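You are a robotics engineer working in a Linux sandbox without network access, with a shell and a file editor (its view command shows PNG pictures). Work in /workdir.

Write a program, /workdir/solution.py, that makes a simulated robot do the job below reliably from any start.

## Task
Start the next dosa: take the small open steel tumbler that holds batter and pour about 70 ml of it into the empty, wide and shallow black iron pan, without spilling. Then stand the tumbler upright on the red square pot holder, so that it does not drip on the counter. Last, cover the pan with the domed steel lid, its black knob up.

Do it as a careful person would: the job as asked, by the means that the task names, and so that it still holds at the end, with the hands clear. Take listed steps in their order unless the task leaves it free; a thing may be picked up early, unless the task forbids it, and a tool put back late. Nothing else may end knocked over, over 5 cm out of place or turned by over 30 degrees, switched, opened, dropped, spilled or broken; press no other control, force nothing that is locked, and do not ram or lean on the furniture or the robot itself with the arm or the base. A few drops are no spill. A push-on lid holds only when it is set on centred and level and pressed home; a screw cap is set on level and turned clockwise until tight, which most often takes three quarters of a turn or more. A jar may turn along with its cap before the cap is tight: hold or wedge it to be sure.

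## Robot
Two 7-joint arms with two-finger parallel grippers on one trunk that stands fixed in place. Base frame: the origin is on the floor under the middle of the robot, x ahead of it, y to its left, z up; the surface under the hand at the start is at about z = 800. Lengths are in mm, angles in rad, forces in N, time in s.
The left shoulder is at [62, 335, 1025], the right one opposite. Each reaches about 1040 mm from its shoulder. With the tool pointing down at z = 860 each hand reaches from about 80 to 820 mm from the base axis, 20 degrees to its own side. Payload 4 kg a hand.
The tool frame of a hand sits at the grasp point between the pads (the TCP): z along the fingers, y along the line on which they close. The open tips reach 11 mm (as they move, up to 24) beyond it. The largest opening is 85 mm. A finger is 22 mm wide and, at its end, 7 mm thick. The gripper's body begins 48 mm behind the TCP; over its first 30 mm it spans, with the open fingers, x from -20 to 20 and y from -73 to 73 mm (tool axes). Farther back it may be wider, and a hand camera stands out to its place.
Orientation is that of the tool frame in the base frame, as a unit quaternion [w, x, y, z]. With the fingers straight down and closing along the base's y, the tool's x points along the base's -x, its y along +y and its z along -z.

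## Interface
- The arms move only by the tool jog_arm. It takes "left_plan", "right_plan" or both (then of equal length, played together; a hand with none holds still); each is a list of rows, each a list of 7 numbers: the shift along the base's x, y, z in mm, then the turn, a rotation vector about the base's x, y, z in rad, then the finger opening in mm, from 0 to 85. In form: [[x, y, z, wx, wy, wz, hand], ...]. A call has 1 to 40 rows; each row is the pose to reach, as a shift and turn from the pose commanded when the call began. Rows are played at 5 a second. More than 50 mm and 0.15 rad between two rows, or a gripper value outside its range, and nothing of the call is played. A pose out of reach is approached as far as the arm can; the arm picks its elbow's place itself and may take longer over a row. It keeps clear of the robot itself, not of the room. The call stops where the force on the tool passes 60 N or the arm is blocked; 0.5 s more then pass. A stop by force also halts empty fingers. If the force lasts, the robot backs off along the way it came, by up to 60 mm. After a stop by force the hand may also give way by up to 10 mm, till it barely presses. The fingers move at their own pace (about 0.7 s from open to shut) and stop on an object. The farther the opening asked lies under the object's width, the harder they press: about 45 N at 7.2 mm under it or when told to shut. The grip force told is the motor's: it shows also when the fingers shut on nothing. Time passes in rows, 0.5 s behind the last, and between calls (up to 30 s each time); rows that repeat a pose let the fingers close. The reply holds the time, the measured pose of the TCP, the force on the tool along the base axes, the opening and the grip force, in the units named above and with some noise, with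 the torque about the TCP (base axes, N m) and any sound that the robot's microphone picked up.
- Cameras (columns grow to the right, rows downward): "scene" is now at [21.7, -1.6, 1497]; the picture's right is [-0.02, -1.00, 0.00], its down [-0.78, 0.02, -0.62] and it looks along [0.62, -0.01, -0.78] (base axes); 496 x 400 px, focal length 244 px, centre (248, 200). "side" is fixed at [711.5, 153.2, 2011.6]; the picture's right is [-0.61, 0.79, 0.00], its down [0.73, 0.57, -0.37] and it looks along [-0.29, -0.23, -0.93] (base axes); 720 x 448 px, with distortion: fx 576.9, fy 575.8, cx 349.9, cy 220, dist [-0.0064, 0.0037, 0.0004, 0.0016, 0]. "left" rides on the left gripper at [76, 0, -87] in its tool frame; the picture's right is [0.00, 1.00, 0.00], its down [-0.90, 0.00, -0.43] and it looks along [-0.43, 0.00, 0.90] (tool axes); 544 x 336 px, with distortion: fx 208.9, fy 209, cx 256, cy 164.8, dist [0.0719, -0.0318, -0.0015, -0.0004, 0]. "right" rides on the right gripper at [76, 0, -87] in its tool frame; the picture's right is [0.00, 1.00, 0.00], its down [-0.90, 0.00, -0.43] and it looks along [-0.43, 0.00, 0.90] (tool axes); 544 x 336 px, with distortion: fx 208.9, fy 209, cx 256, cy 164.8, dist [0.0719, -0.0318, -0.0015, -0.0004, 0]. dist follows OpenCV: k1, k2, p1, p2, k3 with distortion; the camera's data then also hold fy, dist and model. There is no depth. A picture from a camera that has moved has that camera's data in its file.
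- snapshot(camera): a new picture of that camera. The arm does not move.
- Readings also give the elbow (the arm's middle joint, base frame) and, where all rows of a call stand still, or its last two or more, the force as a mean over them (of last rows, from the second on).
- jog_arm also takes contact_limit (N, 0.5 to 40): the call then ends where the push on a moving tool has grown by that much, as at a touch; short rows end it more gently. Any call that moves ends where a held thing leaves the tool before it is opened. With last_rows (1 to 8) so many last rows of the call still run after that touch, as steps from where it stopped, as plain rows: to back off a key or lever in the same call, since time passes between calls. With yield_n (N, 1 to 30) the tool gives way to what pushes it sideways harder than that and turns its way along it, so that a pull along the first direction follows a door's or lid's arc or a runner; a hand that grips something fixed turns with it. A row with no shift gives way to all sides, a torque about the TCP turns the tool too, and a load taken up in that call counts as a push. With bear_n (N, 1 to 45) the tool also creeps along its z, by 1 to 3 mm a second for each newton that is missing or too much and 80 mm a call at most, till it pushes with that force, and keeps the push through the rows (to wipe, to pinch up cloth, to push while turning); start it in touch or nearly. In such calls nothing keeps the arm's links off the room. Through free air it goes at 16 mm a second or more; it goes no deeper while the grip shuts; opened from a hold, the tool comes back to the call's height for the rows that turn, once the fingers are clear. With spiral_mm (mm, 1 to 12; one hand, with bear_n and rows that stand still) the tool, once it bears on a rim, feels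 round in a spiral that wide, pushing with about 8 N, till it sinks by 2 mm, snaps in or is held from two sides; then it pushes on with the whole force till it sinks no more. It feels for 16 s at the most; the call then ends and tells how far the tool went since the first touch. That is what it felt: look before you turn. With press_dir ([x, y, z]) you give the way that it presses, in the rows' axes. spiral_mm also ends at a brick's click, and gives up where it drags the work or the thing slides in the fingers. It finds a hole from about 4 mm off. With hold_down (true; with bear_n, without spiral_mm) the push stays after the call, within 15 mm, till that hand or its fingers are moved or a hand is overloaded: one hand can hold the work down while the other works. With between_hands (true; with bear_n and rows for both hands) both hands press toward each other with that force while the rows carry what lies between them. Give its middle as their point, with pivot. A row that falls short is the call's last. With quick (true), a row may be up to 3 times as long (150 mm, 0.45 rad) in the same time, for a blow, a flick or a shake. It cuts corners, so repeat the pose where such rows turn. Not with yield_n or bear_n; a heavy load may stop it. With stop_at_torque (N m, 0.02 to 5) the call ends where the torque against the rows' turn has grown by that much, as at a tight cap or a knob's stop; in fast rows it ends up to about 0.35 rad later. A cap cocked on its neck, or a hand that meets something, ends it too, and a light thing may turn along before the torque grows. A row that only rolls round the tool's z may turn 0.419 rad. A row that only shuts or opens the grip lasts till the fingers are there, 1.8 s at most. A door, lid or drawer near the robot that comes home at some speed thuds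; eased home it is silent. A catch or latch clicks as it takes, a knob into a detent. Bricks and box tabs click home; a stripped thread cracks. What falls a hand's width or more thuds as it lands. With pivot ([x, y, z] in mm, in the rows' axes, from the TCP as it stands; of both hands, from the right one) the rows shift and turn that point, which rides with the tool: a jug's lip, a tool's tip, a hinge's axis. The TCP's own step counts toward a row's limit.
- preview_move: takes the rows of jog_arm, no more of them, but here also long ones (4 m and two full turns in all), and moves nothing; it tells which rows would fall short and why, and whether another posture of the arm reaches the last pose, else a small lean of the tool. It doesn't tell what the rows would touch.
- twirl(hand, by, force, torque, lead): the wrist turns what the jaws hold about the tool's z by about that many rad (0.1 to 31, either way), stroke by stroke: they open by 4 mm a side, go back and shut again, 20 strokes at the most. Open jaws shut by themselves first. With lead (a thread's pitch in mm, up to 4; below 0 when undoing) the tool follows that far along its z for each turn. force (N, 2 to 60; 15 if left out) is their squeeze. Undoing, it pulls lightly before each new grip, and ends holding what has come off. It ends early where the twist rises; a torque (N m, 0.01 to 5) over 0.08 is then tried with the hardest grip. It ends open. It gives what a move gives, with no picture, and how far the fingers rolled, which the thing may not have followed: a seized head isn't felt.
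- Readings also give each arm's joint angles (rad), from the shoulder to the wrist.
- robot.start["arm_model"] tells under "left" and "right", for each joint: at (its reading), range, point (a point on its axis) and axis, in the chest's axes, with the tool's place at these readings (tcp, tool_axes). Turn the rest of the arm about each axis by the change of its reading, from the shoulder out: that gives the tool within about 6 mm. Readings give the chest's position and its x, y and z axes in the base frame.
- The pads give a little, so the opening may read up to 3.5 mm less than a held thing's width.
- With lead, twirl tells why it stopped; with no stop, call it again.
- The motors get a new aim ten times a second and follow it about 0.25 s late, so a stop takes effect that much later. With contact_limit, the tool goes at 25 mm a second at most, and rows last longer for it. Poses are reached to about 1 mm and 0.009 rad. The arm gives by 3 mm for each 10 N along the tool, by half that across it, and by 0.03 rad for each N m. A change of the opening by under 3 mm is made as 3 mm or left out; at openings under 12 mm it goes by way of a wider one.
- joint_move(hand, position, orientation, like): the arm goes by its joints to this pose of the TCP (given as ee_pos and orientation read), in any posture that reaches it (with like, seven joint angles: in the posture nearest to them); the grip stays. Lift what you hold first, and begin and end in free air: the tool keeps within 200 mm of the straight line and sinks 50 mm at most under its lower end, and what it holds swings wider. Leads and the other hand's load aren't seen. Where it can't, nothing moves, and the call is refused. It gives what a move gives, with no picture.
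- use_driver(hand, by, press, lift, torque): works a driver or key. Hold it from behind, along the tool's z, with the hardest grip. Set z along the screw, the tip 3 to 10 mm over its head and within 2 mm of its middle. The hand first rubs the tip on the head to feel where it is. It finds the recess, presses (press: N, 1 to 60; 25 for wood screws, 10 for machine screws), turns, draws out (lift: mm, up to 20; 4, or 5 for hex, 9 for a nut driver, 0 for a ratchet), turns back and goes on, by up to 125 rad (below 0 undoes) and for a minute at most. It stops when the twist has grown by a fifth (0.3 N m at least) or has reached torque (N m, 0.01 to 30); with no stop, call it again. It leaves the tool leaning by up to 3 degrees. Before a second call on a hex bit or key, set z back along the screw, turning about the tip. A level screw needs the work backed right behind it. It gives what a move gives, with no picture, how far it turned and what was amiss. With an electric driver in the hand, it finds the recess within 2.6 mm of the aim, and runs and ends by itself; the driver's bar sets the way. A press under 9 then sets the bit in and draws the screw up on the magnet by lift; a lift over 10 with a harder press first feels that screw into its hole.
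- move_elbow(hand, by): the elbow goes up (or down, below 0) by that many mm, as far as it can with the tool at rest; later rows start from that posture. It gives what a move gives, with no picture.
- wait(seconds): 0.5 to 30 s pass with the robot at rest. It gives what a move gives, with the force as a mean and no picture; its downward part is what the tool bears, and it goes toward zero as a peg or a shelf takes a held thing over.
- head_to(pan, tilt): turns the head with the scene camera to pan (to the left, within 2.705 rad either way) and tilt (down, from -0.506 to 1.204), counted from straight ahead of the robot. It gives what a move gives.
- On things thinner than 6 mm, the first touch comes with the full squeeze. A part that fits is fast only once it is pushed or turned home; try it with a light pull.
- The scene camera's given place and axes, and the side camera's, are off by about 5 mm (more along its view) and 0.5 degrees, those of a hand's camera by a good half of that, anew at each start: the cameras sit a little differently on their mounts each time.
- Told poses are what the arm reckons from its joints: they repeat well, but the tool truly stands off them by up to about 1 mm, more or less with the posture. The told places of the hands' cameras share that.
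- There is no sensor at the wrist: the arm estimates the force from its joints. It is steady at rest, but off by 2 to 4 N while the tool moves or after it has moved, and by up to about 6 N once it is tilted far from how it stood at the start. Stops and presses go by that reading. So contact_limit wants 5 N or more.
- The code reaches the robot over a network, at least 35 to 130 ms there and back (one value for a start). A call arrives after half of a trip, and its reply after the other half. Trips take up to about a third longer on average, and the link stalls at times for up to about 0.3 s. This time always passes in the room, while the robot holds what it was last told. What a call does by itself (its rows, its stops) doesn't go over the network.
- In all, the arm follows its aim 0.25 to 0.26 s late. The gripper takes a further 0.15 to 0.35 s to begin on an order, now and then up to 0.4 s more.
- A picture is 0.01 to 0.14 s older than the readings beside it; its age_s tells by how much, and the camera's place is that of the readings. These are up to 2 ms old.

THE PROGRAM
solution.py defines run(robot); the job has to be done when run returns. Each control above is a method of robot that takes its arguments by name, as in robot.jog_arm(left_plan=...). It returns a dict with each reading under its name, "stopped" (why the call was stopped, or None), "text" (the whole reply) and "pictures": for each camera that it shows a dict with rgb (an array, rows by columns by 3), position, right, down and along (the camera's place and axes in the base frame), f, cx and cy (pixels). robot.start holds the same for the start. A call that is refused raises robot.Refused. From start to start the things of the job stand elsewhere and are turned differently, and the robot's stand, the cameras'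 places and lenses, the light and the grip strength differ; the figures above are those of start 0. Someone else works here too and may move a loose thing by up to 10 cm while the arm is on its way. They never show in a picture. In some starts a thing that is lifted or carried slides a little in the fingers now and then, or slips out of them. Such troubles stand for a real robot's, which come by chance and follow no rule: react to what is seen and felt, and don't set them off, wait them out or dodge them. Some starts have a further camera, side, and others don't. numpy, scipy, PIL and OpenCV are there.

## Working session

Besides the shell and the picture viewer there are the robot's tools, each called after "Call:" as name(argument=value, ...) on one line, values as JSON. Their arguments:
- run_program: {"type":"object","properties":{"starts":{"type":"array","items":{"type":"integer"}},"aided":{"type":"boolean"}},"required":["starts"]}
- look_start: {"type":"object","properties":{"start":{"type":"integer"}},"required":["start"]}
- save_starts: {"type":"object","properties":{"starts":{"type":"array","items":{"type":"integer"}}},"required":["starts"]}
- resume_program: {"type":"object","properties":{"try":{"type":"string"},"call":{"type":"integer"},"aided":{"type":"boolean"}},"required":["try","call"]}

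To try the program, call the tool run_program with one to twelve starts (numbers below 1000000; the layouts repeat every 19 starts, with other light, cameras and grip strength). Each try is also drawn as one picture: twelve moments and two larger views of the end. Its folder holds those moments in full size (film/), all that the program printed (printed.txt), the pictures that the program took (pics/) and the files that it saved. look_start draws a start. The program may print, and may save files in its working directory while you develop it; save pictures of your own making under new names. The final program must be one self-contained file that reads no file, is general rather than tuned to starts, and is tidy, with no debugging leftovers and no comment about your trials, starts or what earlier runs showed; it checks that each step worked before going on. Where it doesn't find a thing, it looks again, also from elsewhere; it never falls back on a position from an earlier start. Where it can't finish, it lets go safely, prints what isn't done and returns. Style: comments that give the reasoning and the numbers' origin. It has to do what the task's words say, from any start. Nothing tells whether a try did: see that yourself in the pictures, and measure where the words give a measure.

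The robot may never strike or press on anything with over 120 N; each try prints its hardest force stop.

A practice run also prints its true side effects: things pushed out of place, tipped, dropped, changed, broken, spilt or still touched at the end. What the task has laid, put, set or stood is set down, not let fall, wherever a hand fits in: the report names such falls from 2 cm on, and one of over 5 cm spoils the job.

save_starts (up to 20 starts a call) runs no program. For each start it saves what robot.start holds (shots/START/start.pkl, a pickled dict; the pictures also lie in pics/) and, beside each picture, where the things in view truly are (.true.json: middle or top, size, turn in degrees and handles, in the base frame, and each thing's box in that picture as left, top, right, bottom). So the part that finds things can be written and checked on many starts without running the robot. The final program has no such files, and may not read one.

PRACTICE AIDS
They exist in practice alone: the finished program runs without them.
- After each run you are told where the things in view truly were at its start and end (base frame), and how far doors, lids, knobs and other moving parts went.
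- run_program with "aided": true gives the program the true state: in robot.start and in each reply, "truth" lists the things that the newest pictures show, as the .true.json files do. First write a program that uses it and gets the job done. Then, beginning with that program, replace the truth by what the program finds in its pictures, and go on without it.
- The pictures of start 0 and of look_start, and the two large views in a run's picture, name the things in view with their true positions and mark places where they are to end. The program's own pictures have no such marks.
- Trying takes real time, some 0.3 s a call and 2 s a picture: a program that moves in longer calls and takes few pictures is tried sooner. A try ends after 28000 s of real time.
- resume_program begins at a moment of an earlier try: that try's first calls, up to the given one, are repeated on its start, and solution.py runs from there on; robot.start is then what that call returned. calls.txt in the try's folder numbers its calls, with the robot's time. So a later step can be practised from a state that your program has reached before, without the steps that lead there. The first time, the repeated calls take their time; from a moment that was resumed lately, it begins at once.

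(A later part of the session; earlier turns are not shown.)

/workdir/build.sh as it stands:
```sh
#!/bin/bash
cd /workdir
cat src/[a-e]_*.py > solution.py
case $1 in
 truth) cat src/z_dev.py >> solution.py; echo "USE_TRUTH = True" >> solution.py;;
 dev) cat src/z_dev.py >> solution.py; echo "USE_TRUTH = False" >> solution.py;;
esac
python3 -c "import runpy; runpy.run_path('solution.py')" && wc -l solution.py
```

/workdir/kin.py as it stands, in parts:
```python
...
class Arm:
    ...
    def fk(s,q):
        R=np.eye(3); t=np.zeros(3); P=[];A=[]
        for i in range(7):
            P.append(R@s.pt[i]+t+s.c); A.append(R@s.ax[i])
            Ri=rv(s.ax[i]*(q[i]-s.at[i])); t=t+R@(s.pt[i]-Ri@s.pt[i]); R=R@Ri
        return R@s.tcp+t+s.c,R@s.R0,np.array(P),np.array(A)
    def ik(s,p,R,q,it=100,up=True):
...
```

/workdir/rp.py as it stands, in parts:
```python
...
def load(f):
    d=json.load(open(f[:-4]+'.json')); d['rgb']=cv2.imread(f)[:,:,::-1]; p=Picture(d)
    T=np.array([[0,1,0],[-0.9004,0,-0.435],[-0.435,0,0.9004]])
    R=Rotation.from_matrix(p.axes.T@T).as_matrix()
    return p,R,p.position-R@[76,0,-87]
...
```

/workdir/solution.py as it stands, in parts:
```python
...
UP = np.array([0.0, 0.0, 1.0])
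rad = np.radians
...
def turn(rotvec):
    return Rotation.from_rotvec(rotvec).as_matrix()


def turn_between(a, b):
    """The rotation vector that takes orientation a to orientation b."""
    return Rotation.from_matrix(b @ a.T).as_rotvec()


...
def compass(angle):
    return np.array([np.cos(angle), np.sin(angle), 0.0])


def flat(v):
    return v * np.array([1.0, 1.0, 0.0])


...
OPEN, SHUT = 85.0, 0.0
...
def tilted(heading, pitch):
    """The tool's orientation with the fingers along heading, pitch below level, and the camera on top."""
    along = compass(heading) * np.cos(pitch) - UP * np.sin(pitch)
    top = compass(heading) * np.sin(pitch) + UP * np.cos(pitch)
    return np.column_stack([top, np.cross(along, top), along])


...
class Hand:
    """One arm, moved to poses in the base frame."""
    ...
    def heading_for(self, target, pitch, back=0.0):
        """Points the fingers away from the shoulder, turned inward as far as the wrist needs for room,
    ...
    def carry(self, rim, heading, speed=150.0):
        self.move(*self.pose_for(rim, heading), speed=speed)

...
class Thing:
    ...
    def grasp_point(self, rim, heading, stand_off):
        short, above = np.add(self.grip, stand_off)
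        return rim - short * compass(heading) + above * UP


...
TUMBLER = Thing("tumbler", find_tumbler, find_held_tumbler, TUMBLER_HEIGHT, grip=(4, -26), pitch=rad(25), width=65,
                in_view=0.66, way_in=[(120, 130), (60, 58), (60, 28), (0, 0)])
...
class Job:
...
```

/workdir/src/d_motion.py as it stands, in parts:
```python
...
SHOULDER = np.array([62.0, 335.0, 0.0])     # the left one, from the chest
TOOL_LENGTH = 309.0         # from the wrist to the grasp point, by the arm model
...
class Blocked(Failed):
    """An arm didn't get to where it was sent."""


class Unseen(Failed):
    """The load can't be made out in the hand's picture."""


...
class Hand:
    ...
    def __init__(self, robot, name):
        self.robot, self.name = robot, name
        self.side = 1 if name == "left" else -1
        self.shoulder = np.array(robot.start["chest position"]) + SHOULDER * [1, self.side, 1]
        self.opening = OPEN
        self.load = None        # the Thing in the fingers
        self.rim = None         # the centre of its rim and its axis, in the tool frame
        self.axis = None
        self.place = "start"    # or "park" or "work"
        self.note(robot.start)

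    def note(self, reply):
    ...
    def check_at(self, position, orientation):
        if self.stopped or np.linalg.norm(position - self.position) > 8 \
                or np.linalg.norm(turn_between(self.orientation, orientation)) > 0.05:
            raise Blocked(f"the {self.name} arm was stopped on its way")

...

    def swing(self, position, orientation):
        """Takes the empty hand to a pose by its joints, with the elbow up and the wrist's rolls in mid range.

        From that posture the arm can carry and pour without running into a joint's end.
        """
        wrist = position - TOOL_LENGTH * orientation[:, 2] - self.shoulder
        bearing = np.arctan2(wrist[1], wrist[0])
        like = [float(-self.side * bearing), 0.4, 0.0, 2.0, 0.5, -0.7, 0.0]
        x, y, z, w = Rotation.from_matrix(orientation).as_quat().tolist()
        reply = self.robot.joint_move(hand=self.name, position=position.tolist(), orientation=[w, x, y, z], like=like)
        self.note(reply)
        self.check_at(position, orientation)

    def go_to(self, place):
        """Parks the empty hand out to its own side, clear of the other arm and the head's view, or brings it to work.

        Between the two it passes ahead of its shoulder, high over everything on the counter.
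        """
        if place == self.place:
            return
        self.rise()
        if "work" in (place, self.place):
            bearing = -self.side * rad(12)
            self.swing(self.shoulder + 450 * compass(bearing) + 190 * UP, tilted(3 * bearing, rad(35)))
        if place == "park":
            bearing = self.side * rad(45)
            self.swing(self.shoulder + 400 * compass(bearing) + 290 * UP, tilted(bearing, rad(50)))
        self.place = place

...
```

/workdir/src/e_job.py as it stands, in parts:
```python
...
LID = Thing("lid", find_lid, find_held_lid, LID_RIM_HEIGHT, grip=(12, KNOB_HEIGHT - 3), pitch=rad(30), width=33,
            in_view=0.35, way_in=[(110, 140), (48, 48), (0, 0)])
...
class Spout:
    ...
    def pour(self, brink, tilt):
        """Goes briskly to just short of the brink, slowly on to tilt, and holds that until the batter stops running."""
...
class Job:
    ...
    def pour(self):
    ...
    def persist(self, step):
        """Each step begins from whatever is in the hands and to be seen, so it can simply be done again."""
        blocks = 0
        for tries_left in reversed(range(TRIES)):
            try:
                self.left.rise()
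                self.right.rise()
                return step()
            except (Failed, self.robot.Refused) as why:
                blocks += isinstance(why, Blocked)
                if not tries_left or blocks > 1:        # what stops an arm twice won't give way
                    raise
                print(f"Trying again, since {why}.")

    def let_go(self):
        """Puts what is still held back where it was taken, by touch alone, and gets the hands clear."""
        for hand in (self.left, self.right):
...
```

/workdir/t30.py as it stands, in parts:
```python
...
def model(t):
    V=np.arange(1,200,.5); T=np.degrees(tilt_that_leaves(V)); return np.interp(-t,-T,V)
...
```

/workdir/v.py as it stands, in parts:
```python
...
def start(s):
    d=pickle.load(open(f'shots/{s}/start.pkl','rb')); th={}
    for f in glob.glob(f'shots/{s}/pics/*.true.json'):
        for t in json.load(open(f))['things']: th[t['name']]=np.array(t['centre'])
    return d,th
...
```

```bash
cd /workdir && ./build.sh >/dev/null; grep -h "^   #" runs/037_start161/log.txt | grep " r " | grep -v "steady" | cut -c1-150 | sed -n '1,24p'; diff <(head -63 runs/037_start161/calls.txt | cut -d' ' -f1,4) <(cut -d' ' -f1,4 runs/035_start161/calls.txt) | head; paste <(head -34 runs/037_start161/calls.txt| cut -d' ' -f1,2) <(head -34 runs/035_start161/calls.txt | cut -d' ' -f2) | tr '\n\t' '; '
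```

```text
   #2 t16 r go_to/locate/take_tumbler/pour [ 345 -618 1315] q [-0.9 -0.2 -0.   1.4 -0.   1.3  0. ] ez 1437 gap 85.1  
   #6 t23 r go_to/close_in/grasp/take_tumbler [ 502 -241 1214] q [ 1.  -0.4  0.9  1.9 -0.3  0.6  0.7] ez 1419 gap 85.1  
   #7 t31 r close_in/grasp/take_tumbler/pour [ 361 -178 1000] q [-1.2  1.  -1.4  2.1 -0.1  0.8  1.7] ez 1242 gap 85.1  
   #9 t34 r follow/move/close_in/grasp [ 350 -125  927] q [-1.   1.2 -1.3  2.2 -0.1  0.5  1.8] ez 1189 gap 85.1  
   #11 t36 r follow/move/close_in/grasp [ 351 -125  897] q [-1.   1.2 -1.2  2.2 -0.   0.5  1.8] ez 1167 gap 85.1  
   #13 t39 r follow/move/close_in/grasp [343 -66 870] q [-0.8  1.3 -1.2  2.3 -0.   0.2  1.8] ez 1136 gap 85.1  
   #15 t41 r grip/grasp/take_tumbler/pour [344 -66 870] q [-0.8  1.3 -1.2  2.3 -0.   0.2  1.8] ez 1137 gap 64.8  
   #17 t45 r follow/move/carry/rise [ 344  -66 1078] q [-1.   0.9 -1.6  2.1 -0.3  0.6  1.5] ez 1300 gap 64.8  
   #19 t49 r follow/move/carry/look_at [ 507 -208 1108] q [-1.4  0.8 -1.6  2.  -0.4  0.4  1.4] ez 1332 gap 64.8  
   #21 t51 r follow/move/carry/look_at [ 537 -182 1108] q [-1.2  0.7 -1.6  2.  -0.4  0.3  1.3] ez 1341 gap 64.8  
   #23 t55 r follow/move/approach/pour [ 814 -127 1077] q [-0.1  0.7 -0.5  1.5 -0.9 -0.2  1.2] ez 1359 gap 64.8  
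   #24 t56 r follow/move/approach/pour [ 813 -127 1052] q [-0.2  0.7 -0.7  1.6 -0.8 -0.3  1.1] ez 1340 gap 64.8  
   #28 t66 r follow/tip/pour/_p [ 814 -128 1047] q [ 1.   1.   1.2  1.2 -0.6  0.7  0.7] ez 1253 gap 64.8  
   #31 t76 r follow/tip/pour/_p [ 815 -119 1042] q [ 1.   1.1  1.4  1.  -0.5  0.9  0.7] ez 1194 gap 64.8  
   #42 t89 r follow/tip/pour/_p [ 816 -127 1054] q [-0.2  0.7 -0.7  1.5 -0.8 -0.3  1.2] ez 1339 gap 64.8  
   #46 t100 r follow/tip/pour/_p [ 816 -121 1041] q [ 1.   1.1  1.3  1.  -0.5  0.8  0.7] ez 1206 gap 64.8  
   #49 t105 r follow/tip/pour/_p [ 816 -115 1044] q [ 1.   1.2  1.3  0.9 -0.4  0.9  0.7] ez 1189 gap 64.8  
   #60 t119 r follow/tip/pour/_p [ 814 -127 1053] q [-0.2  0.7 -0.7  1.6 -0.8 -0.3  1.2] ez 1341 gap 64.8  
   #64 t128 r follow/move/carry/look_at [ 538 -181 1108] q [-1.2  0.8 -1.6  2.  -0.3  0.3  1.3] ez 1337 gap 64.8  
   #66 t129 r follow/move/carry/rise [ 538 -181 1108] q [-1.2  0.8 -1.6  2.  -0.3  0.3  1.3] ez 1337 gap 64.8  
   #67 t130 r follow/move/carry/rise [ 538 -181 1108] q [-1.2  0.8 -1.6  2.  -0.3  0.3  1.3] ez 1337 gap 64.8  
   #71 t137 r follow/move/carry/stand_tumbler [ 359  213 1077] q [-0.1  0.7 -1.3  1.9 -0.3  0.   1.1] ez 1338 gap 64.8  
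   #73 t139 r follow/move/carry/stand_tumbler [359 212 929] q [ 0.   1.2 -1.2  2.  -0.2 -0.3  1.3] ez 1199 gap 64.8  
   #76 t141 r follow/move/carry/set_down [360 213 912] q [ 0.   1.2 -1.2  2.  -0.2 -0.4  1.4] ez 1181 gap 64.8  
61,62c61,62
< 61 wait
< 62 snapshot
---
> 61 jog_arm
> 62 jog_arm
1 7.8 7.8;2 16.1 16.0;3 17.3 17.2;4 17.3 17.3;5 17.6 17.5;6 23.2 23.1;7 30.6 30.6;8 30.7 30.7;9 33.9 33.8;10 34.0 33.9;11 35.5 35.4;12 35.6 35.5;13 38.6 38.3;14 38.7 38.4;15 41.2 40.9;16 41.2 41.0;17 45.4 45.1;18 45.5 45.2;19 49.2 48.9;20 49.3 49.0;21 51.1 50.8;22 51.2 50.9;23 55.1 54.6;24 56.3 55.8;25 59.9 59.4;26 60.0 59.5;27 61.4 60.8;28 66.0 65.4;29 66.1 65.5;30 67.5 66.8;31 75.9 75.1;32 76.0 75.2;33 77.5 76.8;34 77.6 76.9;
```

```bash
cd /workdir && for d in runs/01[5-8]_* runs/02[0-2]_* runs/037*; do [ -f $d/log.txt ] || continue; echo -n "${d#runs/} "; grep -h "^   #.* r grip/grasp" $d/log.txt | head -1 | sed 's/.*pour//; s/gap.*//' | tr -d '\n'; grep -h "^   #.* r follow/tip" $d/log.txt | sed -n '2p;5p' | sed 's/.*\] q//; s/ez.*//' | tr -d '\n'; echo; done | tr -s ' ' | cut -c1-170; ls *.py | tr '\n' ' '
```

```text
015_start14 [257 175 870] q [ 0.9 0.8 0.2 2.2 1.1 -1.2 -0.2] ez 1309 [ 0.6 0.7 -0. 1.3 1.2 0.9 -0.3] [ 0.6 0.7 -0. 1.3 1.2 0.9 -0.2] 
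015_start17 [240 164 870] q [ 0.9 0.8 0.2 2.2 1.2 -1.3 -0.2] ez 1308 [ 1.1 1.1 1.4 1.3 2.5 -0.7 -2.3] [ 1.1 1.1 1.4 1.2 2.5 -0.7 -2.3] 
015_start18 [380 130 870] q [ 0.9 0.9 0.6 2.2 1.1 -1.4 -0.4] ez 1283 [ 1.2 1.1 1.5 1.3 2.3 -0.7 -2.2] [ 1.2 1.1 1.5 1.2 2.4 -0.7 -2.2] 
015_start19 [439 -7 870] q [ 0.5 0.9 0.5 2.2 1.3 -1.4 -0.2] ez 1295 [ 1.1 1.1 1.5 1.3 2.5 -0.7 -2.3] [ 0.5 0.8 -0.2 1.2 1.2 1. -0.2] 
015_start20 [378 94 870] q [ 0.8 0.9 0.6 2.2 1.2 -1.5 -0.3] ez 1283 [ 1.2 1.2 1.5 1.2 2.4 -0.8 -2.3] [ 1.2 1.2 1.5 1.1 2.4 -0.8 -2.3] 
017_start14 [257 175 870] q [ 0.9 0.8 0.2 2.2 1.1 -1.2 -0.2] ez 1308 [ 1.1 1.1 1.5 1.2 2.5 -0.8 -2.3] [ 0.5 0.8 -0.2 1.2 1.2 1.1 -0.2] 
017_start18 [379 130 870] q [ 0.9 0.9 0.6 2.2 1.1 -1.4 -0.4] ez 1284 [ 1.2 1.1 1.5 1.2 2.4 -0.8 -2.3] [ 1.2 1.1 1.5 1.2 2.4 -0.8 -2.3] 
017_start21 [321 -67 870] q [-0.8 1.3 -1.2 2.3 0.1 0.3 1.7] ez 1134 [ 0.3 0.7 -0.3 1.3 -1.8 -1.1 2.8] [ 0.4 0.8 -0.3 1.3 -1.8 -1.1 2.9] 
017_start22 [488 73 871] q [ 0.5 0.8 0.2 2.1 1.1 -1.1 -0.3] ez 1306 [ 0.7 0.8 0.4 1.3 0.8 0.5 -0.1] [ 0.6 0.8 0.3 1.2 0.9 0.5 -0.2] 
017_start23 [415 -31 870] q [ 0.4 0.9 0.5 2.3 1.4 -1.5 -0.1] ez 1294 [ 1.2 1.1 1.5 1.3 2.4 -0.7 -2.3] [ 1.2 1.1 1.5 1.3 2.5 -0.8 -2.3] 
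017_start24 [453 156 870] q [ 0.3 0.9 -0.4 2. 0.9 -0.7 -0. ] ez 1290 [ 0.6 0.9 0. 0.9 0.9 1. -0. ] [0.6 0.9 0. 0.8 0.9 1. 0. ] 
018_start25 [352 -19 870] q [ 0.5 0.9 0.5 2.3 1.6 -1.5 -0.1] ez 1296 [ 1. 1.2 1.5 1. 2.5 -0.9 -2.4] [ 1. 1.2 1.5 1. 2.5 -0.9 -2.4] 
018_start26 [333 92 870] q [ 0.8 0.9 0.6 2.2 1.3 -1.5 -0.2] ez 1289 [ 1.1 1.2 1.6 1.2 2.4 -0.8 -2.2] [ 1.1 1.2 1.6 1.2 2.5 -0.8 -2.3] 
018_start27 [381 17 870] q [ 0.5 0.9 0.4 2.3 1.4 -1.4 -0.1] ez 1299 [ 0.6 0.8 0.2 1.2 1. 0.6 -0.2] [ 0.5 0.8 0.1 1.2 1.1 0.7 -0.1] 
018_start28 [349 -71 870] q [-0.8 1.3 -1.2 2.2 0.1 0.3 1.7] ez 1133 [ 1. 1.1 1.3 1. -0.4 0.9 0.7] [ 1. 1.2 1.4 0.9 -0.5 0.9 0.7] 
018_start29 [236 46 870] q [-0.4 1.3 -1.2 2.3 0.1 0.1 1.6] ez 1126 [ 0.5 0.8 -0.3 1.2 -1.9 -1. 2.9] [ 0.5 0.8 -0.3 1.2 -1.9 -1.1 2.9] 
018_start30 [298 32 870] q [ 0.6 0.9 0.4 2.3 1.6 -1.5 -0.1] ez 1299 [ 1.1 1.1 1.5 1.2 2.5 -0.8 -2.3] [ 1.1 1.1 1.5 1.2 2.5 -0.8 -2.3] 
018_start31 [288 88 870] q [ 0.7 0.8 0.4 2.3 1.4 -1.4 -0.1] ez 1305 [ 0.6 0.7 0.1 1.3 1.1 0.7 -0.3] [ 0.6 0.7 0. 1.3 1.1 0.8 -0.2] 
018_start32 [279 194 870] q [ 0.9 0.8 0.2 2.1 1.1 -1.2 -0.3] ez 1307 [ 0.5 0.7 -0.1 1.2 1.2 0.9 -0.3] [ 0.5 0.7 -0.1 1.2 1.1 1. -0.3] 
018_start33 [258 179 870] q [ 1.2 0.9 0.6 2.2 1.1 -1.5 -0.4] ez 1279 [ 1.2 1.2 1.6 1.2 2.3 -0.8 -2.2] [ 1.1 1.2 1.6 1.2 2.4 -0.9 -2.3] 
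018_start34 [349 104 870] q [ 0.9 0.9 0.6 2.2 1.2 -1.5 -0.3] ez 1288 [ 0.8 0.8 0.4 1.2 0.8 0.8 -0.1] [ 0.8 0.8 0.3 1.2 0.8 0.8 -0.1] 
018_start35 [288 -11 870] q [-0.6 1.3 -1.2 2.3 -0. 0.2 1.7] ez 1133 [ 0.3 0.7 -0.5 1.4 -1.7 -1. 2.7] [ 0.7 0.8 0.2 1.2 1. 0.9 -0.1] 
018_start36 [238 160 869] q [ 1.2 0.9 0.7 2.2 1.2 -1.6 -0.3] ez 1277 [ 1.2 1.2 1.6 1.3 2.3 -0.8 -2.2] [ 1.1 1.2 1.6 1.2 2.3 -0.9 -2.2] 
020_start32 
021_start34 [349 104 870] q [ 0.9 0.9 0.6 2.2 1.2 -1.5 -0.3] ez 1288 [ 1.2 1.1 1.5 1.3 2.3 -0.7 -2.2] [ 1.2 1.1 1.5 1.3 2.4 -0.7 -2.2] 
022_start37 #26 t71 r grip/grasp/_g/take_tumbler [381 131 870] q [ 0.9 0.9 0.6 2.1 1.1 -1.4 -0.4] ez 1284 [ 1.2 1.2 1.5 1.1 2.4 -0.8 -2.3] [ 1.2 1.2 1.5 1.1 2.5 -0.9 -2.3
022_start47 #21 t50 r grip/grasp/_g/take_tumbler [349 -70 870] q [-0.8 1.3 -1.2 2.2 0.1 0.3 1.7] ez 1130 [ 1. 1.1 1.4 1. -0.6 0.8 0.7] [ 0.4 0.9 -0.3 1. -1.9 -1.1 3. ] 
037_start161 [344 -66 870] q [-0.8 1.3 -1.2 2.3 -0. 0.2 1.8] ez 1137 [ 1. 1.1 1.4 1. -0.5 0.9 0.7] [ 1. 1.2 1.3 0.9 -0.4 0.9 0.7] 
base.py dev_measure.py dev_pivot.py drips.py ds.py fe.py fit.py kin.py mkheld.py mklid.py mont.py pans.py probe1.py probe2.py probe3.py probe4.py rp.py rp2.py solution.py survey.py t1.py t10.py t11.py t12.py t13.py t14.py t15.py t16.py t17.py t18.py t19.py t2.py t20.py t21.py t22.py t23.py t24.py t25.py t26.py t27.py t28.py t29.py t3.py t30.py t31.py t32.py t33.py t34.py t35.py t36.py t37.py t38.py t39.py t4.py t40.py t41.py t42.py t43.py t44.py t45.py t46.py t47.py t48.py t49.py t5.py t50.py t51.py t52.py t53.py t54.py t55.py t56.py t57.py t58.py t6.py t7.py t8.py t9.py tile.py tilep.py v.py 
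```

```bash
cd /workdir && cat kin.py | head -60
```

```text
import numpy as np, pickle
from base import *
class Arm:
    def __init__(s,start,h):
        m=start['arm_model'][h]; s.at=np.array(m['at']); s.rng=np.array(m['range']); s.pt=np.array(m['point']); s.ax=np.array(m['axis']); s.ax/=np.linalg.norm(s.ax,axis=1)[:,None]
        s.tcp=np.array(m['tcp']); s.R0=np.array(m['tool_axes']).T; s.c=np.array(start['chest position'])
    def fk(s,q):
        R=np.eye(3); t=np.zeros(3); P=[];A=[]
        for i in range(7):
            P.append(R@s.pt[i]+t+s.c); A.append(R@s.ax[i])
            Ri=rv(s.ax[i]*(q[i]-s.at[i])); t=t+R@(s.pt[i]-Ri@s.pt[i]); R=R@Ri
        return R@s.tcp+t+s.c,R@s.R0,np.array(P),np.array(A)
    def ik(s,p,R,q,it=100,up=True):
        q=np.array(q,float)
        for _ in range(it):
            pp,RR,P,A=s.fk(q)
            e=np.r_[(p-pp)/300,Rot.from_matrix(R@RR.T).as_rotvec()]
            J=np.vstack([np.cross(A,pp-P).T/300,A.T])
            Ji=J.T@np.linalg.inv(J@J.T+1e-3*np.eye(6))
            g=np.zeros(7)
            if up: g[:3]=np.cross(A[:3],P[3]-P[:3])[:,2]/400*0.3
            mid=s.rng.mean(1); half=np.diff(s.rng).ravel()/2; u=(q-mid)/half
            g-=np.sign(u)*np.clip(np.abs(u)-0.85,0,1)*3
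            d=Ji@e+(np.eye(7)-np.linalg.pinv(J)@J)@g*(_<it-10)
            d*=min(1,0.3/max(1e-9,np.abs(d).max()))
            q=np.clip(q+d,s.rng[:,0],s.rng[:,1])
        pp,RR,P,A=s.fk(q)
        return q,np.linalg.norm(p-pp),np.linalg.norm(Rot.from_matrix(R@RR.T).as_rotvec()),P
if __name__=='__main__':
    np.set_printoptions(precision=2,suppress=True,linewidth=200)
    st=pickle.load(open('shots/0/start.pkl','rb'))
    L=Arm(st,'left'); Rr=Arm(st,'right')
    print(L.fk([0.546, 0.52, -0.293, 1.337, 0.15, 1.309, 2.302])[:2])
    for name,A,pts in (('left',L,[(237,169,875),(255,182,875),(236,47,875),(323,-60,875),(486,77,875),(294,296,890),(396,472,890),(463,373,890),(352,203,890)]),('right',Rr,[(299,-358,855),(322,-83,855),(400,-253,855),(779,-129,1000),(829,-29,1000)])):
      for p in pts:
        for pitch in (40,):
          out=[]
          for hd in range(-150,151,30):
            q0=np.array([0.4,0.3,-0.2,1.5,0,1.2,-0.5]) if name=='left' else np.array([0.5,0.3,0,1.5,0,1.2,-0.5])
            q,e,ea,P=A.ik(np.array(p,float),tool_R(np.radians(hd),np.radians(pitch)),q0,60)
            m=np.min(np.minimum(q-A.rng[:,0],A.rng[:,1]-q))
            out.append('%d:%s'%(hd,'%.2f'%m if e<2 and ea<.02 else ' -- '))
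          print(name,p,pitch,' '.join(out))
```

```bash
cd /workdir && cat > t59.py <<'E'
import numpy as np, pickle, runpy
from kin import Arm
S=runpy.run_path('solution.py'); globals().update({k:v for k,v in S.items() if not k.startswith('__')})
np.set_printoptions(precision=2,suppress=True,linewidth=200)
st=pickle.load(open('shots/0/start.pkl','rb'))
class Rb: start=st
A=Arm(st,'right'); H=Hand(Rb,'right')
def manifold(p,R,q,n=40,d=.12):
    q,e,ea,P=A.ik(p,R,q,80,up=False); out=[]
    for sgn in (1,-1):
        x=q.copy(); prev=None; o=[]
        for i in range(n):
            pp,RR,P,Ax=A.fk(x); J=np.vstack([np.cross(Ax,pp-P).T/300,Ax.T]); v=np.linalg.svd(J)[2][-1]
            if prev is None: v*=sgn
            elif v@prev<0: v=-v
            prev=v; x,e,ea,P=A.ik(p,R,x+d*v,8,up=False)
            if e>2 or ea>.02: break
            o.append((x.copy(),P[3][2]))
        out=o[::-1] if sgn==1 else out+o
    return out
if __name__=='__main__':
  for xy in ((346,-61),(236,47)):
    rim=np.array([*xy,895.5]); h=H.heading_for(rim,TUMBLER.pitch,back=120); print(xy,np.degrees(h))
    for w in (TUMBLER.way_in[0],(0,0)):
        p=TUMBLER.grasp_point(rim,h,w); print(' at',p)
        for q,ez in manifold(p,tilted(h,TUMBLER.pitch),[.4,.5,.5,2.2,1.7,-1.7,-.4],n=45)[::6]: print('    ',q,'%.0f'%ez)
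E
python3 t59.py
```

```text
(346, -61) 97.99383347916226
 at [ 363.24 -183.8   999.5 ]
     [ 0.4   0.76  1.16  2.11  2.09 -2.04 -0.11] 1326
     [ 0.06  0.54  0.59  2.1   2.14 -1.69 -0.33] 1384
     [-0.33  0.49  0.06  2.09  2.21 -1.47 -0.47] 1396
     [-0.71  0.55 -0.47  2.07  2.32 -1.27 -0.65] 1386
     [-1.01  0.72 -0.95  2.06  2.54 -1.05 -0.91] 1345
     [-1.15  0.97 -1.31  2.06  2.88 -0.89 -1.3 ] 1268
     [-1.18  1.09 -1.44  2.06  3.05 -0.86 -1.51] 1226
     [-1.18  1.09 -1.44  2.06  3.05 -0.86 -1.51] 1226
     [-1.18  1.09 -1.44  2.06  3.05 -0.86 -1.51] 1226
 at [346.56 -64.96 869.5 ]
     [ 0.67  1.13  1.06  2.29  1.67 -2.04  0.05] 1198
     [ 0.67  1.13  1.06  2.29  1.67 -2.04  0.05] 1198
     [ 0.67  1.13  1.06  2.29  1.67 -2.04  0.05] 1198
     [ 0.67  1.13  1.06  2.29  1.67 -2.04  0.05] 1198
     [ 0.67  1.13  1.06  2.29  1.67 -2.04  0.05] 1198
     [ 0.67  1.13  1.06  2.29  1.67 -2.04  0.05] 1198
     [ 0.67  1.13  1.06  2.29  1.67 -2.04  0.05] 1198
     [ 0.5   0.96  0.77  2.28  1.69 -1.74  0.02] 1262
     [ 0.11  0.82  0.2   2.27  1.75 -1.29 -0.04] 1312
     [-0.26  0.84 -0.29  2.26  1.84 -0.94 -0.13] 1306
     [-0.56  1.   -0.73  2.25  2.04 -0.59 -0.32] 1257
     [-0.71  1.17 -1.    2.24  2.45 -0.35 -0.71] 1195
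     [-0.77  1.28 -1.13  2.24  2.94 -0.27 -1.2 ] 1151
     [-0.78  1.3  -1.16  2.24  3.05 -0.27 -1.32] 1142
     [-0.78  1.3  -1.16  2.24  3.05 -0.27 -1.32] 1142
(236, 47) 115.5289368608383
 at [289.44 -64.89 999.5 ]
     [ 0.84  0.77  1.21  2.16  2.02 -2.04 -0.15] 1324
     [ 0.84  0.77  1.21  2.16  2.02 -2.04 -0.15] 1324
     [ 0.84  0.77  1.21  2.16  2.02 -2.04 -0.15] 1324
     [ 0.84  0.77  1.21  2.16  2.02 -2.04 -0.15] 1324
     [ 0.84  0.77  1.21  2.16  2.02 -2.04 -0.15] 1324
     [ 0.84  0.77  1.21  2.16  2.02 -2.04 -0.15] 1324
     [ 0.84  0.77  1.21  2.16  2.02 -2.04 -0.15] 1324
     [ 0.61  0.57  0.81  2.16  2.04 -1.75 -0.3 ] 1377
     [ 0.17  0.47  0.19  2.14  2.11 -1.47 -0.45] 1400
     [-0.23  0.5  -0.35  2.13  2.2  -1.26 -0.59] 1395
     [-0.56  0.64 -0.84  2.12  2.38 -1.03 -0.81] 1365
     [-0.75  0.88 -1.23  2.11  2.7  -0.82 -1.16] 1299
     [-0.79  1.09 -1.46  2.11  3.05 -0.74 -1.56] 1226
     [-0.79  1.09 -1.46  2.11  3.05 -0.74 -1.56] 1226
     [-0.79  1.09 -1.46  2.11  3.05 -0.74 -1.56] 1226
 at [237.72  43.39 869.5 ]
     [ 1.09  1.13  1.06  2.3   1.55 -2.04 -0.04] 1198
     [ 1.09  1.13  1.06  2.3   1.55 -2.04 -0.04] 1198
     [ 1.09  1.13  1.06  2.3   1.55 -2.04 -0.04] 1198
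     [ 1.09  1.13  1.06  2.3   1.55 -2.04 -0.04] 1198
     [ 1.09  1.13  1.06  2.3   1.55 -2.04 -0.04] 1198
     [ 1.09  1.13  1.06  2.3   1.55 -2.04 -0.04] 1198
     [ 1.09  1.13  1.06  2.3   1.55 -2.04 -0.04] 1199
     [ 0.83  0.9   0.62  2.29  1.6  -1.61 -0.03] 1282
     [ 0.42  0.81  0.05  2.28  1.65 -1.17 -0.06] 1314
     [ 0.06  0.88 -0.44  2.26  1.73 -0.81 -0.11] 1295
     [-0.21  1.07 -0.86  2.26  1.94 -0.43 -0.28] 1231
     [-0.32  1.23 -1.07  2.25  2.37 -0.21 -0.69] 1172
     [-0.36  1.3  -1.16  2.25  2.88 -0.16 -1.19] 1143
     [-0.36  1.32 -1.18  2.25  3.05 -0.15 -1.37] 1135
     [-0.36  1.32 -1.18  2.25  3.05 -0.15 -1.37] 1135
```

```bash
cd /workdir && ./build.sh >/dev/null; cat >> solution.py <<'E'

def run(robot):
    def show(r): print(r["time_s"], r.get("stopped"), [l[:230] for l in r["text"].split("\n") if l.startswith("right") and any(k in l for k in ("ee_pos", "angles", "reach", "stop"))])
    show(robot.start)
    class Spy:
        start = robot.start; Refused = robot.Refused
        def __getattr__(s, n):
            def f(**k):
                r = getattr(robot, n)(**k)
                if n != "snapshot": show(r)
                return r
            return f
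    job = Job(Spy()); h = job.right
    h.load = TUMBLER; h.opening = SHUT; h.rim = np.array([22, -2.6, -4.5]); h.axis = np.array([np.cos(rad(24.7)), 0, -np.sin(rad(24.7))]); h.place = "work"
    job.taken_from = np.array([346, -61, 895.5]), rad(98)
    for step in (h.rise, h.rise, lambda: h.carry(np.array([346, -61, 1100.]), rad(98))):
        try: step()
        except Failed as e: print(e)
E
for d in runs/018_*; do echo -n "${d#runs/} "; grep -h "^   #.* l grip/grasp" $d/log.txt | head -1 | sed 's/.*\] q//; s/gap.*//' | tr -d '\n'; grep -h "^   #.* l .*look_at" $d/log.txt | sed -n '1p' | sed 's/.*\] q//; s/ez.*//' | tr -d '\n';  grep -h "^   #.* l .*lower" $d/log.txt | tail -1 | sed 's/.*\] q//; s/gap.*//' | tr -d '\n'; echo; done | tr -s ' '
```

```text
018_start25 [ 1.1 0.8 0. 2. 0.1 -0.7 -0.1] ez 1309 [-0.4 0.2 -0.7 2.1 1.4 -0.3 -1. ] [ 0.4 0.8 -0.1 1.2 0.8 0.1 -0.7] ez 1310 
018_start26 [ 1.4 0.9 0.4 1.9 0.2 -0.7 -0.4] ez 1298 [ 0.2 0.1 -0.1 2.1 1.6 -0.6 -1.2] [ 0.6 0.8 0.1 1.3 1.8 -0.1 -1.8] ez 1323 
018_start27 [ 1.3 0.9 0.3 1.8 0.2 -0.6 -0.4] ez 1285 [ 0.8 0.2 0.3 2.1 0.5 -0.1 -0.5] [ 0.4 0.9 -0.2 1.1 0.7 0.2 -0.6] ez 1287 
018_start28 [ 0.8 0.8 -0.2 2. 0.5 -0.7 -0. ] ez 1308 [-0.5 0.2 -0.9 2.1 1.3 -0.2 -1. ] [ 0.4 0.8 -0.1 1.2 0.8 0.1 -0.7] ez 1312 
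018_start29 [ 1.1 0.9 0.7 2.2 1.1 -1.4 -0.4] ez 1285 [ 0.9 0.2 1.1 2.1 1.6 -1.1 -1.1] [ 1. 0.9 0.9 1.4 1.3 -0.5 -1.8] ez 1285 
018_start30 [ 0.8 0.8 0. 2. 1. -0.9 -0.3] ez 1315 [ 0.3 0.2 0.3 2.1 1.7 -0.9 -1.1] [ 0.7 0.7 0.3 1.4 1.4 -0.1 -1.5] ez 1335 
018_start31 [ 0.9 0.9 0.6 2.2 1.2 -1.4 -0.3] ez 1292 [ 0.8 0.2 1.1 2.1 1.7 -1.2 -1. ] [ 1. 0.8 0.9 1.5 1.2 -0.5 -1.7] ez 1303 
018_start32 [ 0.9 0.8 0.2 2.1 1.1 -1.1 -0.3] ez 1316 [ 0.5 0.2 0.6 2.1 1.7 -1. -1.1] [ 0.8 0.8 0.5 1.4 1.3 -0.3 -1.6] ez 1327 
018_start33 [ 0.9 0.9 0.6 2.2 1.3 -1.4 -0.3] ez 1295 [ 0.9 0.2 1. 2.1 1.6 -1.1 -1.1] [ 1. 0.9 0.9 1.4 1.3 -0.5 -1.8] ez 1292 
018_start34 [ 1.1 0.9 0.7 2.2 1.1 -1.4 -0.4] ez 1287 [ 1. 0.3 1.2 2.1 1.6 -1.2 -1.1] [ 1.1 0.9 1.1 1.4 1.2 -0.6 -1.8] ez 1271 
018_start35 [ 1.3 0.9 0. 1.9 0. -0.6 -0. ] ez 1301 [-0.9 0.9 -1.7 2. 1. 0.3 -0.1] [ 0.5 0.7 -0.1 1.4 0.8 -0. -0.8] ez 1341 
018_start36 [ 0.8 0.9 0.6 2.2 1.2 -1.4 -0.3] ez 1296 [ 0.8 0.2 0.9 2.1 1.6 -1. -1.1] [ 0.9 0.8 0.8 1.4 1.3 -0.4 -1.7] ez 1306 
```

Call:
resume_program(try="035_start161", call=60)

```text
start 161: the program ran to its end; ended at 122 s after 3 calls; force stops 0; side effects: tumbler is still touched; picture: runs/038_start161/film.png
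truly, at the start (base frame, mm): steel tumbler middle [346.0, -61.0, 848.0], turned 20.0 degrees; iron dosa pan middle [829.0, -79.0, 954.0], turned -101.0 degrees; pot holder middle [352.0, 203.0, 806.0], turned 175.0 degrees; steel pan lid middle [356.0, -272.0, 832.0], turned -175.0 degrees; middle burner knob middle [638.0, 157.0, 881.0], turned to 0.0 degrees (shut 0.0, open 170.0); tongs middle [565.0, -375.0, 815.0], turned -87.0 degrees; dinner plate middle [700.0, 128.0, 922.0], turned -90.0 degrees; right burner knob middle [638.0, -75.0, 881.0], turned to 0.0 degrees (shut 0.0, open 170.0); ragi dosa middle [701.0, 130.0, 916.0], its own corners [[670.0, 221.0, 917.0], [607.0, 120.0, 911.0], [711.0, 37.0, 914.0], [795.0, 132.0, 916.0]], 100% lying open; oil spoon middle [615.0, -300.0, 807.0], turned 82.0 degrees; lid middle [740.0, -495.0, 1079.0], turned 180.0 degrees
truly, at the end (base frame, mm): steel tumbler middle [790.0, -93.0, 1057.0], turned -28.0 degrees; iron dosa pan middle [829.0, -79.0, 954.0], turned -101.0 degrees; pot holder middle [352.0, 203.0, 806.0], turned 175.0 degrees; steel pan lid middle [356.0, -272.0, 832.0], turned -175.0 degrees; low pan support middle [828.0, -74.0, 925.0], turned -45.0 degrees; drip tray middle [828.0, -74.0, 905.0], turned -70.0 degrees; right burner knob middle [638.0, -75.0, 881.0], turned to 0.0 degrees (shut 0.0, open 170.0); dinner plate middle [700.0, 128.0, 922.0], turned -90.0 degrees; wooden spatula middle [736.0, -294.0, 869.0], turned -178.0 degrees; ragi dosa middle [701.0, 130.0, 916.0], its own corners [[670.0, 221.0, 917.0], [607.0, 120.0, 911.0], [711.0, 37.0, 914.0], [795.0, 132.0, 916.0]], 100% lying open; lid middle [771.0, -363.0, 940.0], turned -72.0 degrees; square trivet middle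 [891.0, 160.0, 945.0], turned -94.0 degrees; steel oil bowl middle [738.0, -266.0, 831.0], turned -90.0 degrees; tall pan support middle [902.0, 157.0, 927.0], turned -47.0 degrees; burner head middle [902.0, 157.0, 913.0], turned -90.0 degrees; drip tray middle [902.0, 157.0, 905.0], turned -70.0 degrees
truly, parts that move: middle burner knob turns from 0 (shut) to 170 (open) degrees: 0 at the start, 0 to 0 on the way, 0 at the end; right burner knob turns from 0 (shut) to 170 (open) degrees: 0 at the start, 0 to 0 on the way, 0 at the end
112.8 None ['right_ee_pos: [815.1, -119.4, 1046.8]', 'right_joint angles: [0.346, 1.002, -0.686, 0.88, -1.531, -1.367, 3.054]', 'right hand out of reach, approached as far as the arm can: row 1 (row 1: joint 7 at its end (1 is at the shoulder); short by 5.0 mm and 0.035 rad)']
116.5 None ['right_ee_pos: [817.7, -112.3, 1061.9]', 'right_joint angles: [-0.194, 1.051, -1.426, 1.127, -1.536, -1.075, 3.065]', 'right hand out of reach, approached as far as the arm can: row 15 (row 15: joint 7 at its end (1 is at the shoulder); short by 2.0 mm and 0.07 rad)']
the right arm was stopped on its way
119.9 None ['right_ee_pos: [818.7, -99.4, 1077.9]', 'right_joint angles: [-0.473, 1.323, -1.723, 1.276, -1.677, -0.648, 3.049]']
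121.5 None ['right_ee_pos: [785.9, -97.1, 1078.4]', 'right_joint angles: [-0.483, 1.445, -1.939, 1.367, -1.529, -0.819, 3.053]', 'right hand out of reach, approached as far as the arm can: row 5 (row 5: joint 7 at its end (1 is at the shoulder); short by 12.0 mm and 0.017 rad)']
the right arm was stopped on its way
```

```bash
cd /workdir && python3 - <<'E'
s=open('src/d_motion.py').read()
s=s.replace('''        self.shoulder = np.array(robot.start["chest position"]) + SHOULDER * [1, self.side, 1]
''','''        self.chest = np.array(robot.start["chest position"])
        self.shoulder = self.chest + SHOULDER * [1, self.side, 1]
        self.model = {key: np.array(value) for key, value in robot.start["arm_model"][name].items()}
''')
i=s.index('    def swing(self'); j=s.index('    def go_to(self')
s=s[:i]+'''    def pose_at(self, angles):
        """The tool's pose for joint angles, by the arm model."""
        position, orientation = self.model["tcp"], self.model["tool_axes"].T
        for point, axis, by in reversed(list(zip(self.model["point"], self.model["axis"], angles - self.model["at"]))):
            swing = turn(axis * by)
            position, orientation = point + swing @ (position - point), swing @ orientation
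        return self.chest + position, orientation

    def posture_for(self, position, orientation):
        """The joint angles for a pose, with the elbow on top and the last joint in mid range.

        Left to itself, the arm may choose a flipped wrist, whose last joint runs out of travel in pouring.
        """
        def misses(angles):
            reached, facing = self.pose_at(angles)
            return np.hstack([(reached - position) / TOOL_LENGTH, turn_between(orientation, facing),
                              angles[2], 0.01 * (angles - usual)])

        wrist = position - TOOL_LENGTH * orientation[:, 2] - self.shoulder
        usual = np.array([-self.side * np.arctan2(wrist[1], wrist[0]), 0.4, 0.0, 2.0, 0.5, -0.7, 0.0])
        return least_squares(misses, usual).x

    def swing(self, position, orientation):
        """Takes the empty hand to a pose by its joints, in a posture from which it can carry and pour."""
        x, y, z, w = Rotation.from_matrix(orientation).as_quat().tolist()
        self.note(self.robot.joint_move(hand=self.name, position=position.tolist(), orientation=[w, x, y, z],
                                        like=self.posture_for(position, orientation).tolist()))
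        self.check_at(position, orientation)

    def raise_elbow(self):
        """With the tool at rest. It takes the wrist's joints off their ends, if that is what held the arm back."""
        self.note(self.robot.move_elbow(hand=self.name, by=200))

'''+s[j:]
s=s.replace('''    """An arm didn't get to where it was sent."""
''','''    """An arm didn't get to where it was sent."""

    def __init__(self, hand):
        super().__init__(f"the {hand.name} arm was stopped on its way")
        self.hand = hand
''')
s=s.replace('''raise Blocked(f"the {self.name} arm was stopped on its way")''','raise Blocked(self)')
open('src/d_motion.py','w').write(s)
s=open('src/e_job.py').read()
s=s.replace('''                print(f"Trying again, since {why}.")
''','''                print(f"Trying again, since {why}.")
                if isinstance(why, Blocked):
                    why.hand.raise_elbow()
''')
open('src/e_job.py','w').write(s)
E
./build.sh; awk 'length>120' solution.py; cat > t60.py <<'E'
from t59 import *
import time
for name,thing,xs,ys in (('right',TUMBLER,(140,240,350,480,590),(-250,-160,-60,50,200,300,480)),('left',LID,(200,300,400,500,780),(-460,-360,-200,-70,30,130))):
    H=Hand(Rb,name); lim=H.model['range']; worst=[]
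    for x in xs:
        for y in ys:
            rim=np.array([x,y,(800 if x<700 else 961)+thing.rim_height]); h=H.heading_for(rim,thing.pitch,back=thing.way_in[0][0])
            p,R=thing.grasp_point(rim,h,thing.way_in[0]),tilted(h,thing.pitch)
            t=time.time(); q=H.posture_for(p,R); t=time.time()-t; pp,RR=H.pose_at(q)
            m=np.minimum(q-lim[:,0],lim[:,1]-q).min()
            if q[5]>0 or m<0.3 or abs(q[6])>1 or np.linalg.norm(pp-p)>3 or (x,y) in ((350,-60),(300,-70)): print(name,x,y,'h%.0f'%np.degrees(h),q,'err %.1f'%np.linalg.norm(pp-p),'margin %.2f t %.2f'%(m,t))
    for b,r,z,k,pt in ((-H.side*rad(12),450,190,3,35),(H.side*rad(45),400,290,1,50)):
        print(name,'park',H.posture_for(H.shoulder+r*compass(b)+z*UP,tilted(k*b,rad(pt))))
    for spot in ((780,-80),(800,110),(800,335),(380,-255),(380,50),(380,355)):
        spot=np.array([*spot,800.]); h=H.heading_for(spot,rad(40),back=150)
        print(name,'look',spot[:2],H.posture_for(flat(spot)-150*compass(h)+1150*UP,tilted(h,rad(40))))
E
python3 t60.py
```

```text
1101 solution.py
right 140 -250 h146 [-0.35  0.6   0.    1.85  2.9  -1.81 -0.17] err 0.1 margin 0.15 t 0.01
right 140 -160 h148 [-0.11  0.58  0.    1.89  2.73 -1.75 -0.28] err 0.1 margin 0.30 t 0.01
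right 140 200 h118 [ 0.57  0.42 -0.    2.24  1.71 -1.15 -0.53] err 0.1 margin 0.30 t 0.01
right 140 300 h107 [ 0.88  0.42 -0.    2.25  1.25 -0.92 -0.5 ] err 0.0 margin 0.28 t 0.01
right 240 -250 h108 [-0.79  0.59  0.    1.88  2.71 -1.75 -0.29] err 0.1 margin 0.29 t 0.01
right 350 -60 h96 [-0.38  0.47  0.    2.12  2.2  -1.43 -0.48] err 0.1 margin 0.41 t 0.01
right 350 200 h90 [ 0.41  0.42 -0.    2.25  1.42 -1.   -0.52] err 0.1 margin 0.28 t 0.01
right 350 300 h78 [ 0.85  0.41 -0.    2.26  0.7  -0.74 -0.33] err 0.0 margin 0.27 t 0.01
right 480 200 h70 [ 0.49  0.42 -0.    2.23  0.99 -0.81 -0.45] err 0.0 margin 0.30 t 0.01
right 590 50 h58 [ 0.11  0.42 -0.    2.24  1.17 -0.88 -0.49] err 0.0 margin 0.29 t 0.01
right park [-0.25 -0.16 -0.    1.88  2.23 -0.92 -1.87]
right park [-0.8  -0.21  0.    1.4  -0.01  1.25  0.02]
right look [780. -80.] [ 0.32  0.18 -0.    1.68 -0.03  0.41  0.04]
right look [800. 110.] [ 0.53  0.4  -0.    1.37 -0.02  0.5   0.03]
right look [800. 335.] [ 0.73  0.77 -0.    0.72 -0.01  0.77  0.01]
right look [ 380. -255.] [-0.88  0.23  0.    1.62  2.48 -1.88 -0.87]
right look [380.  50.] [-0.02  0.06  0.    1.82  2.25 -1.4  -1.31]
right look [380. 355.] [ 1.13  0.16 -0.    1.7  -0.03  0.4   0.03]
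left 300 -70 h-104 [ 0.06  0.39  0.    2.17  2.01 -1.23 -0.62] err 0.1 margin 0.36 t 0.01
left 400 -200 h-80 [ 0.49  0.35 -0.    2.24  1.29 -0.78 -0.62] err 0.1 margin 0.29 t 0.01
left 500 -200 h-55 [ 0.77  0.34 -0.    2.26  0.32 -0.52 -0.19] err 0.0 margin 0.27 t 0.01
left 780 -460 h-48 [ 0.83  1.13 -0.    0.09 -0.01  0.87  0.01] err 1.9 margin 0.05 t 0.02
left 780 -360 h-44 [ 0.76  0.77 -0.    0.84 -0.02  0.48  0.02] err 0.1 margin 0.81 t 0.01
left 780 -200 h-37 [ 0.63  0.5  -0.    1.34 -0.04  0.26  0.05] err 0.1 margin 1.19 t 0.01
left 780 -70 h-29 [ 0.5   0.34 -0.    1.59 -0.07  0.17  0.08] err 0.1 margin 0.94 t 0.01
left 780 30 h-23 [ 0.39  0.24 -0.    1.72 -0.1   0.13  0.11] err 0.1 margin 0.81 t 0.01
left 780 130 h-16 [ 0.26  0.17 -0.    1.82 -0.12  0.11  0.13] err 0.2 margin 0.71 t 0.01
left park [-0.25 -0.16 -0.    1.88  2.23 -0.92 -1.87]
left park [-0.8  -0.21  0.    1.4  -0.01  1.25  0.02]
left look [780. -80.] [ 0.51  0.33 -0.    1.48 -0.03  0.46  0.03]
left look [800. 110.] [ 0.28  0.2  -0.    1.66 -0.03  0.41  0.04]
left look [800. 335.] [-0.02  0.13 -0.    1.75 -0.03  0.4   0.04]
left look [ 380. -255.] [ 0.71  0.04  0.    1.85  2.31 -0.67 -1.99]
left look [380.  50.] [-0.33  0.09  0.    1.79  2.33 -1.61 -1.13]
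left look [380. 355.] [-1.19  0.24  0.    1.6   2.5  -1.9  -0.85]
```

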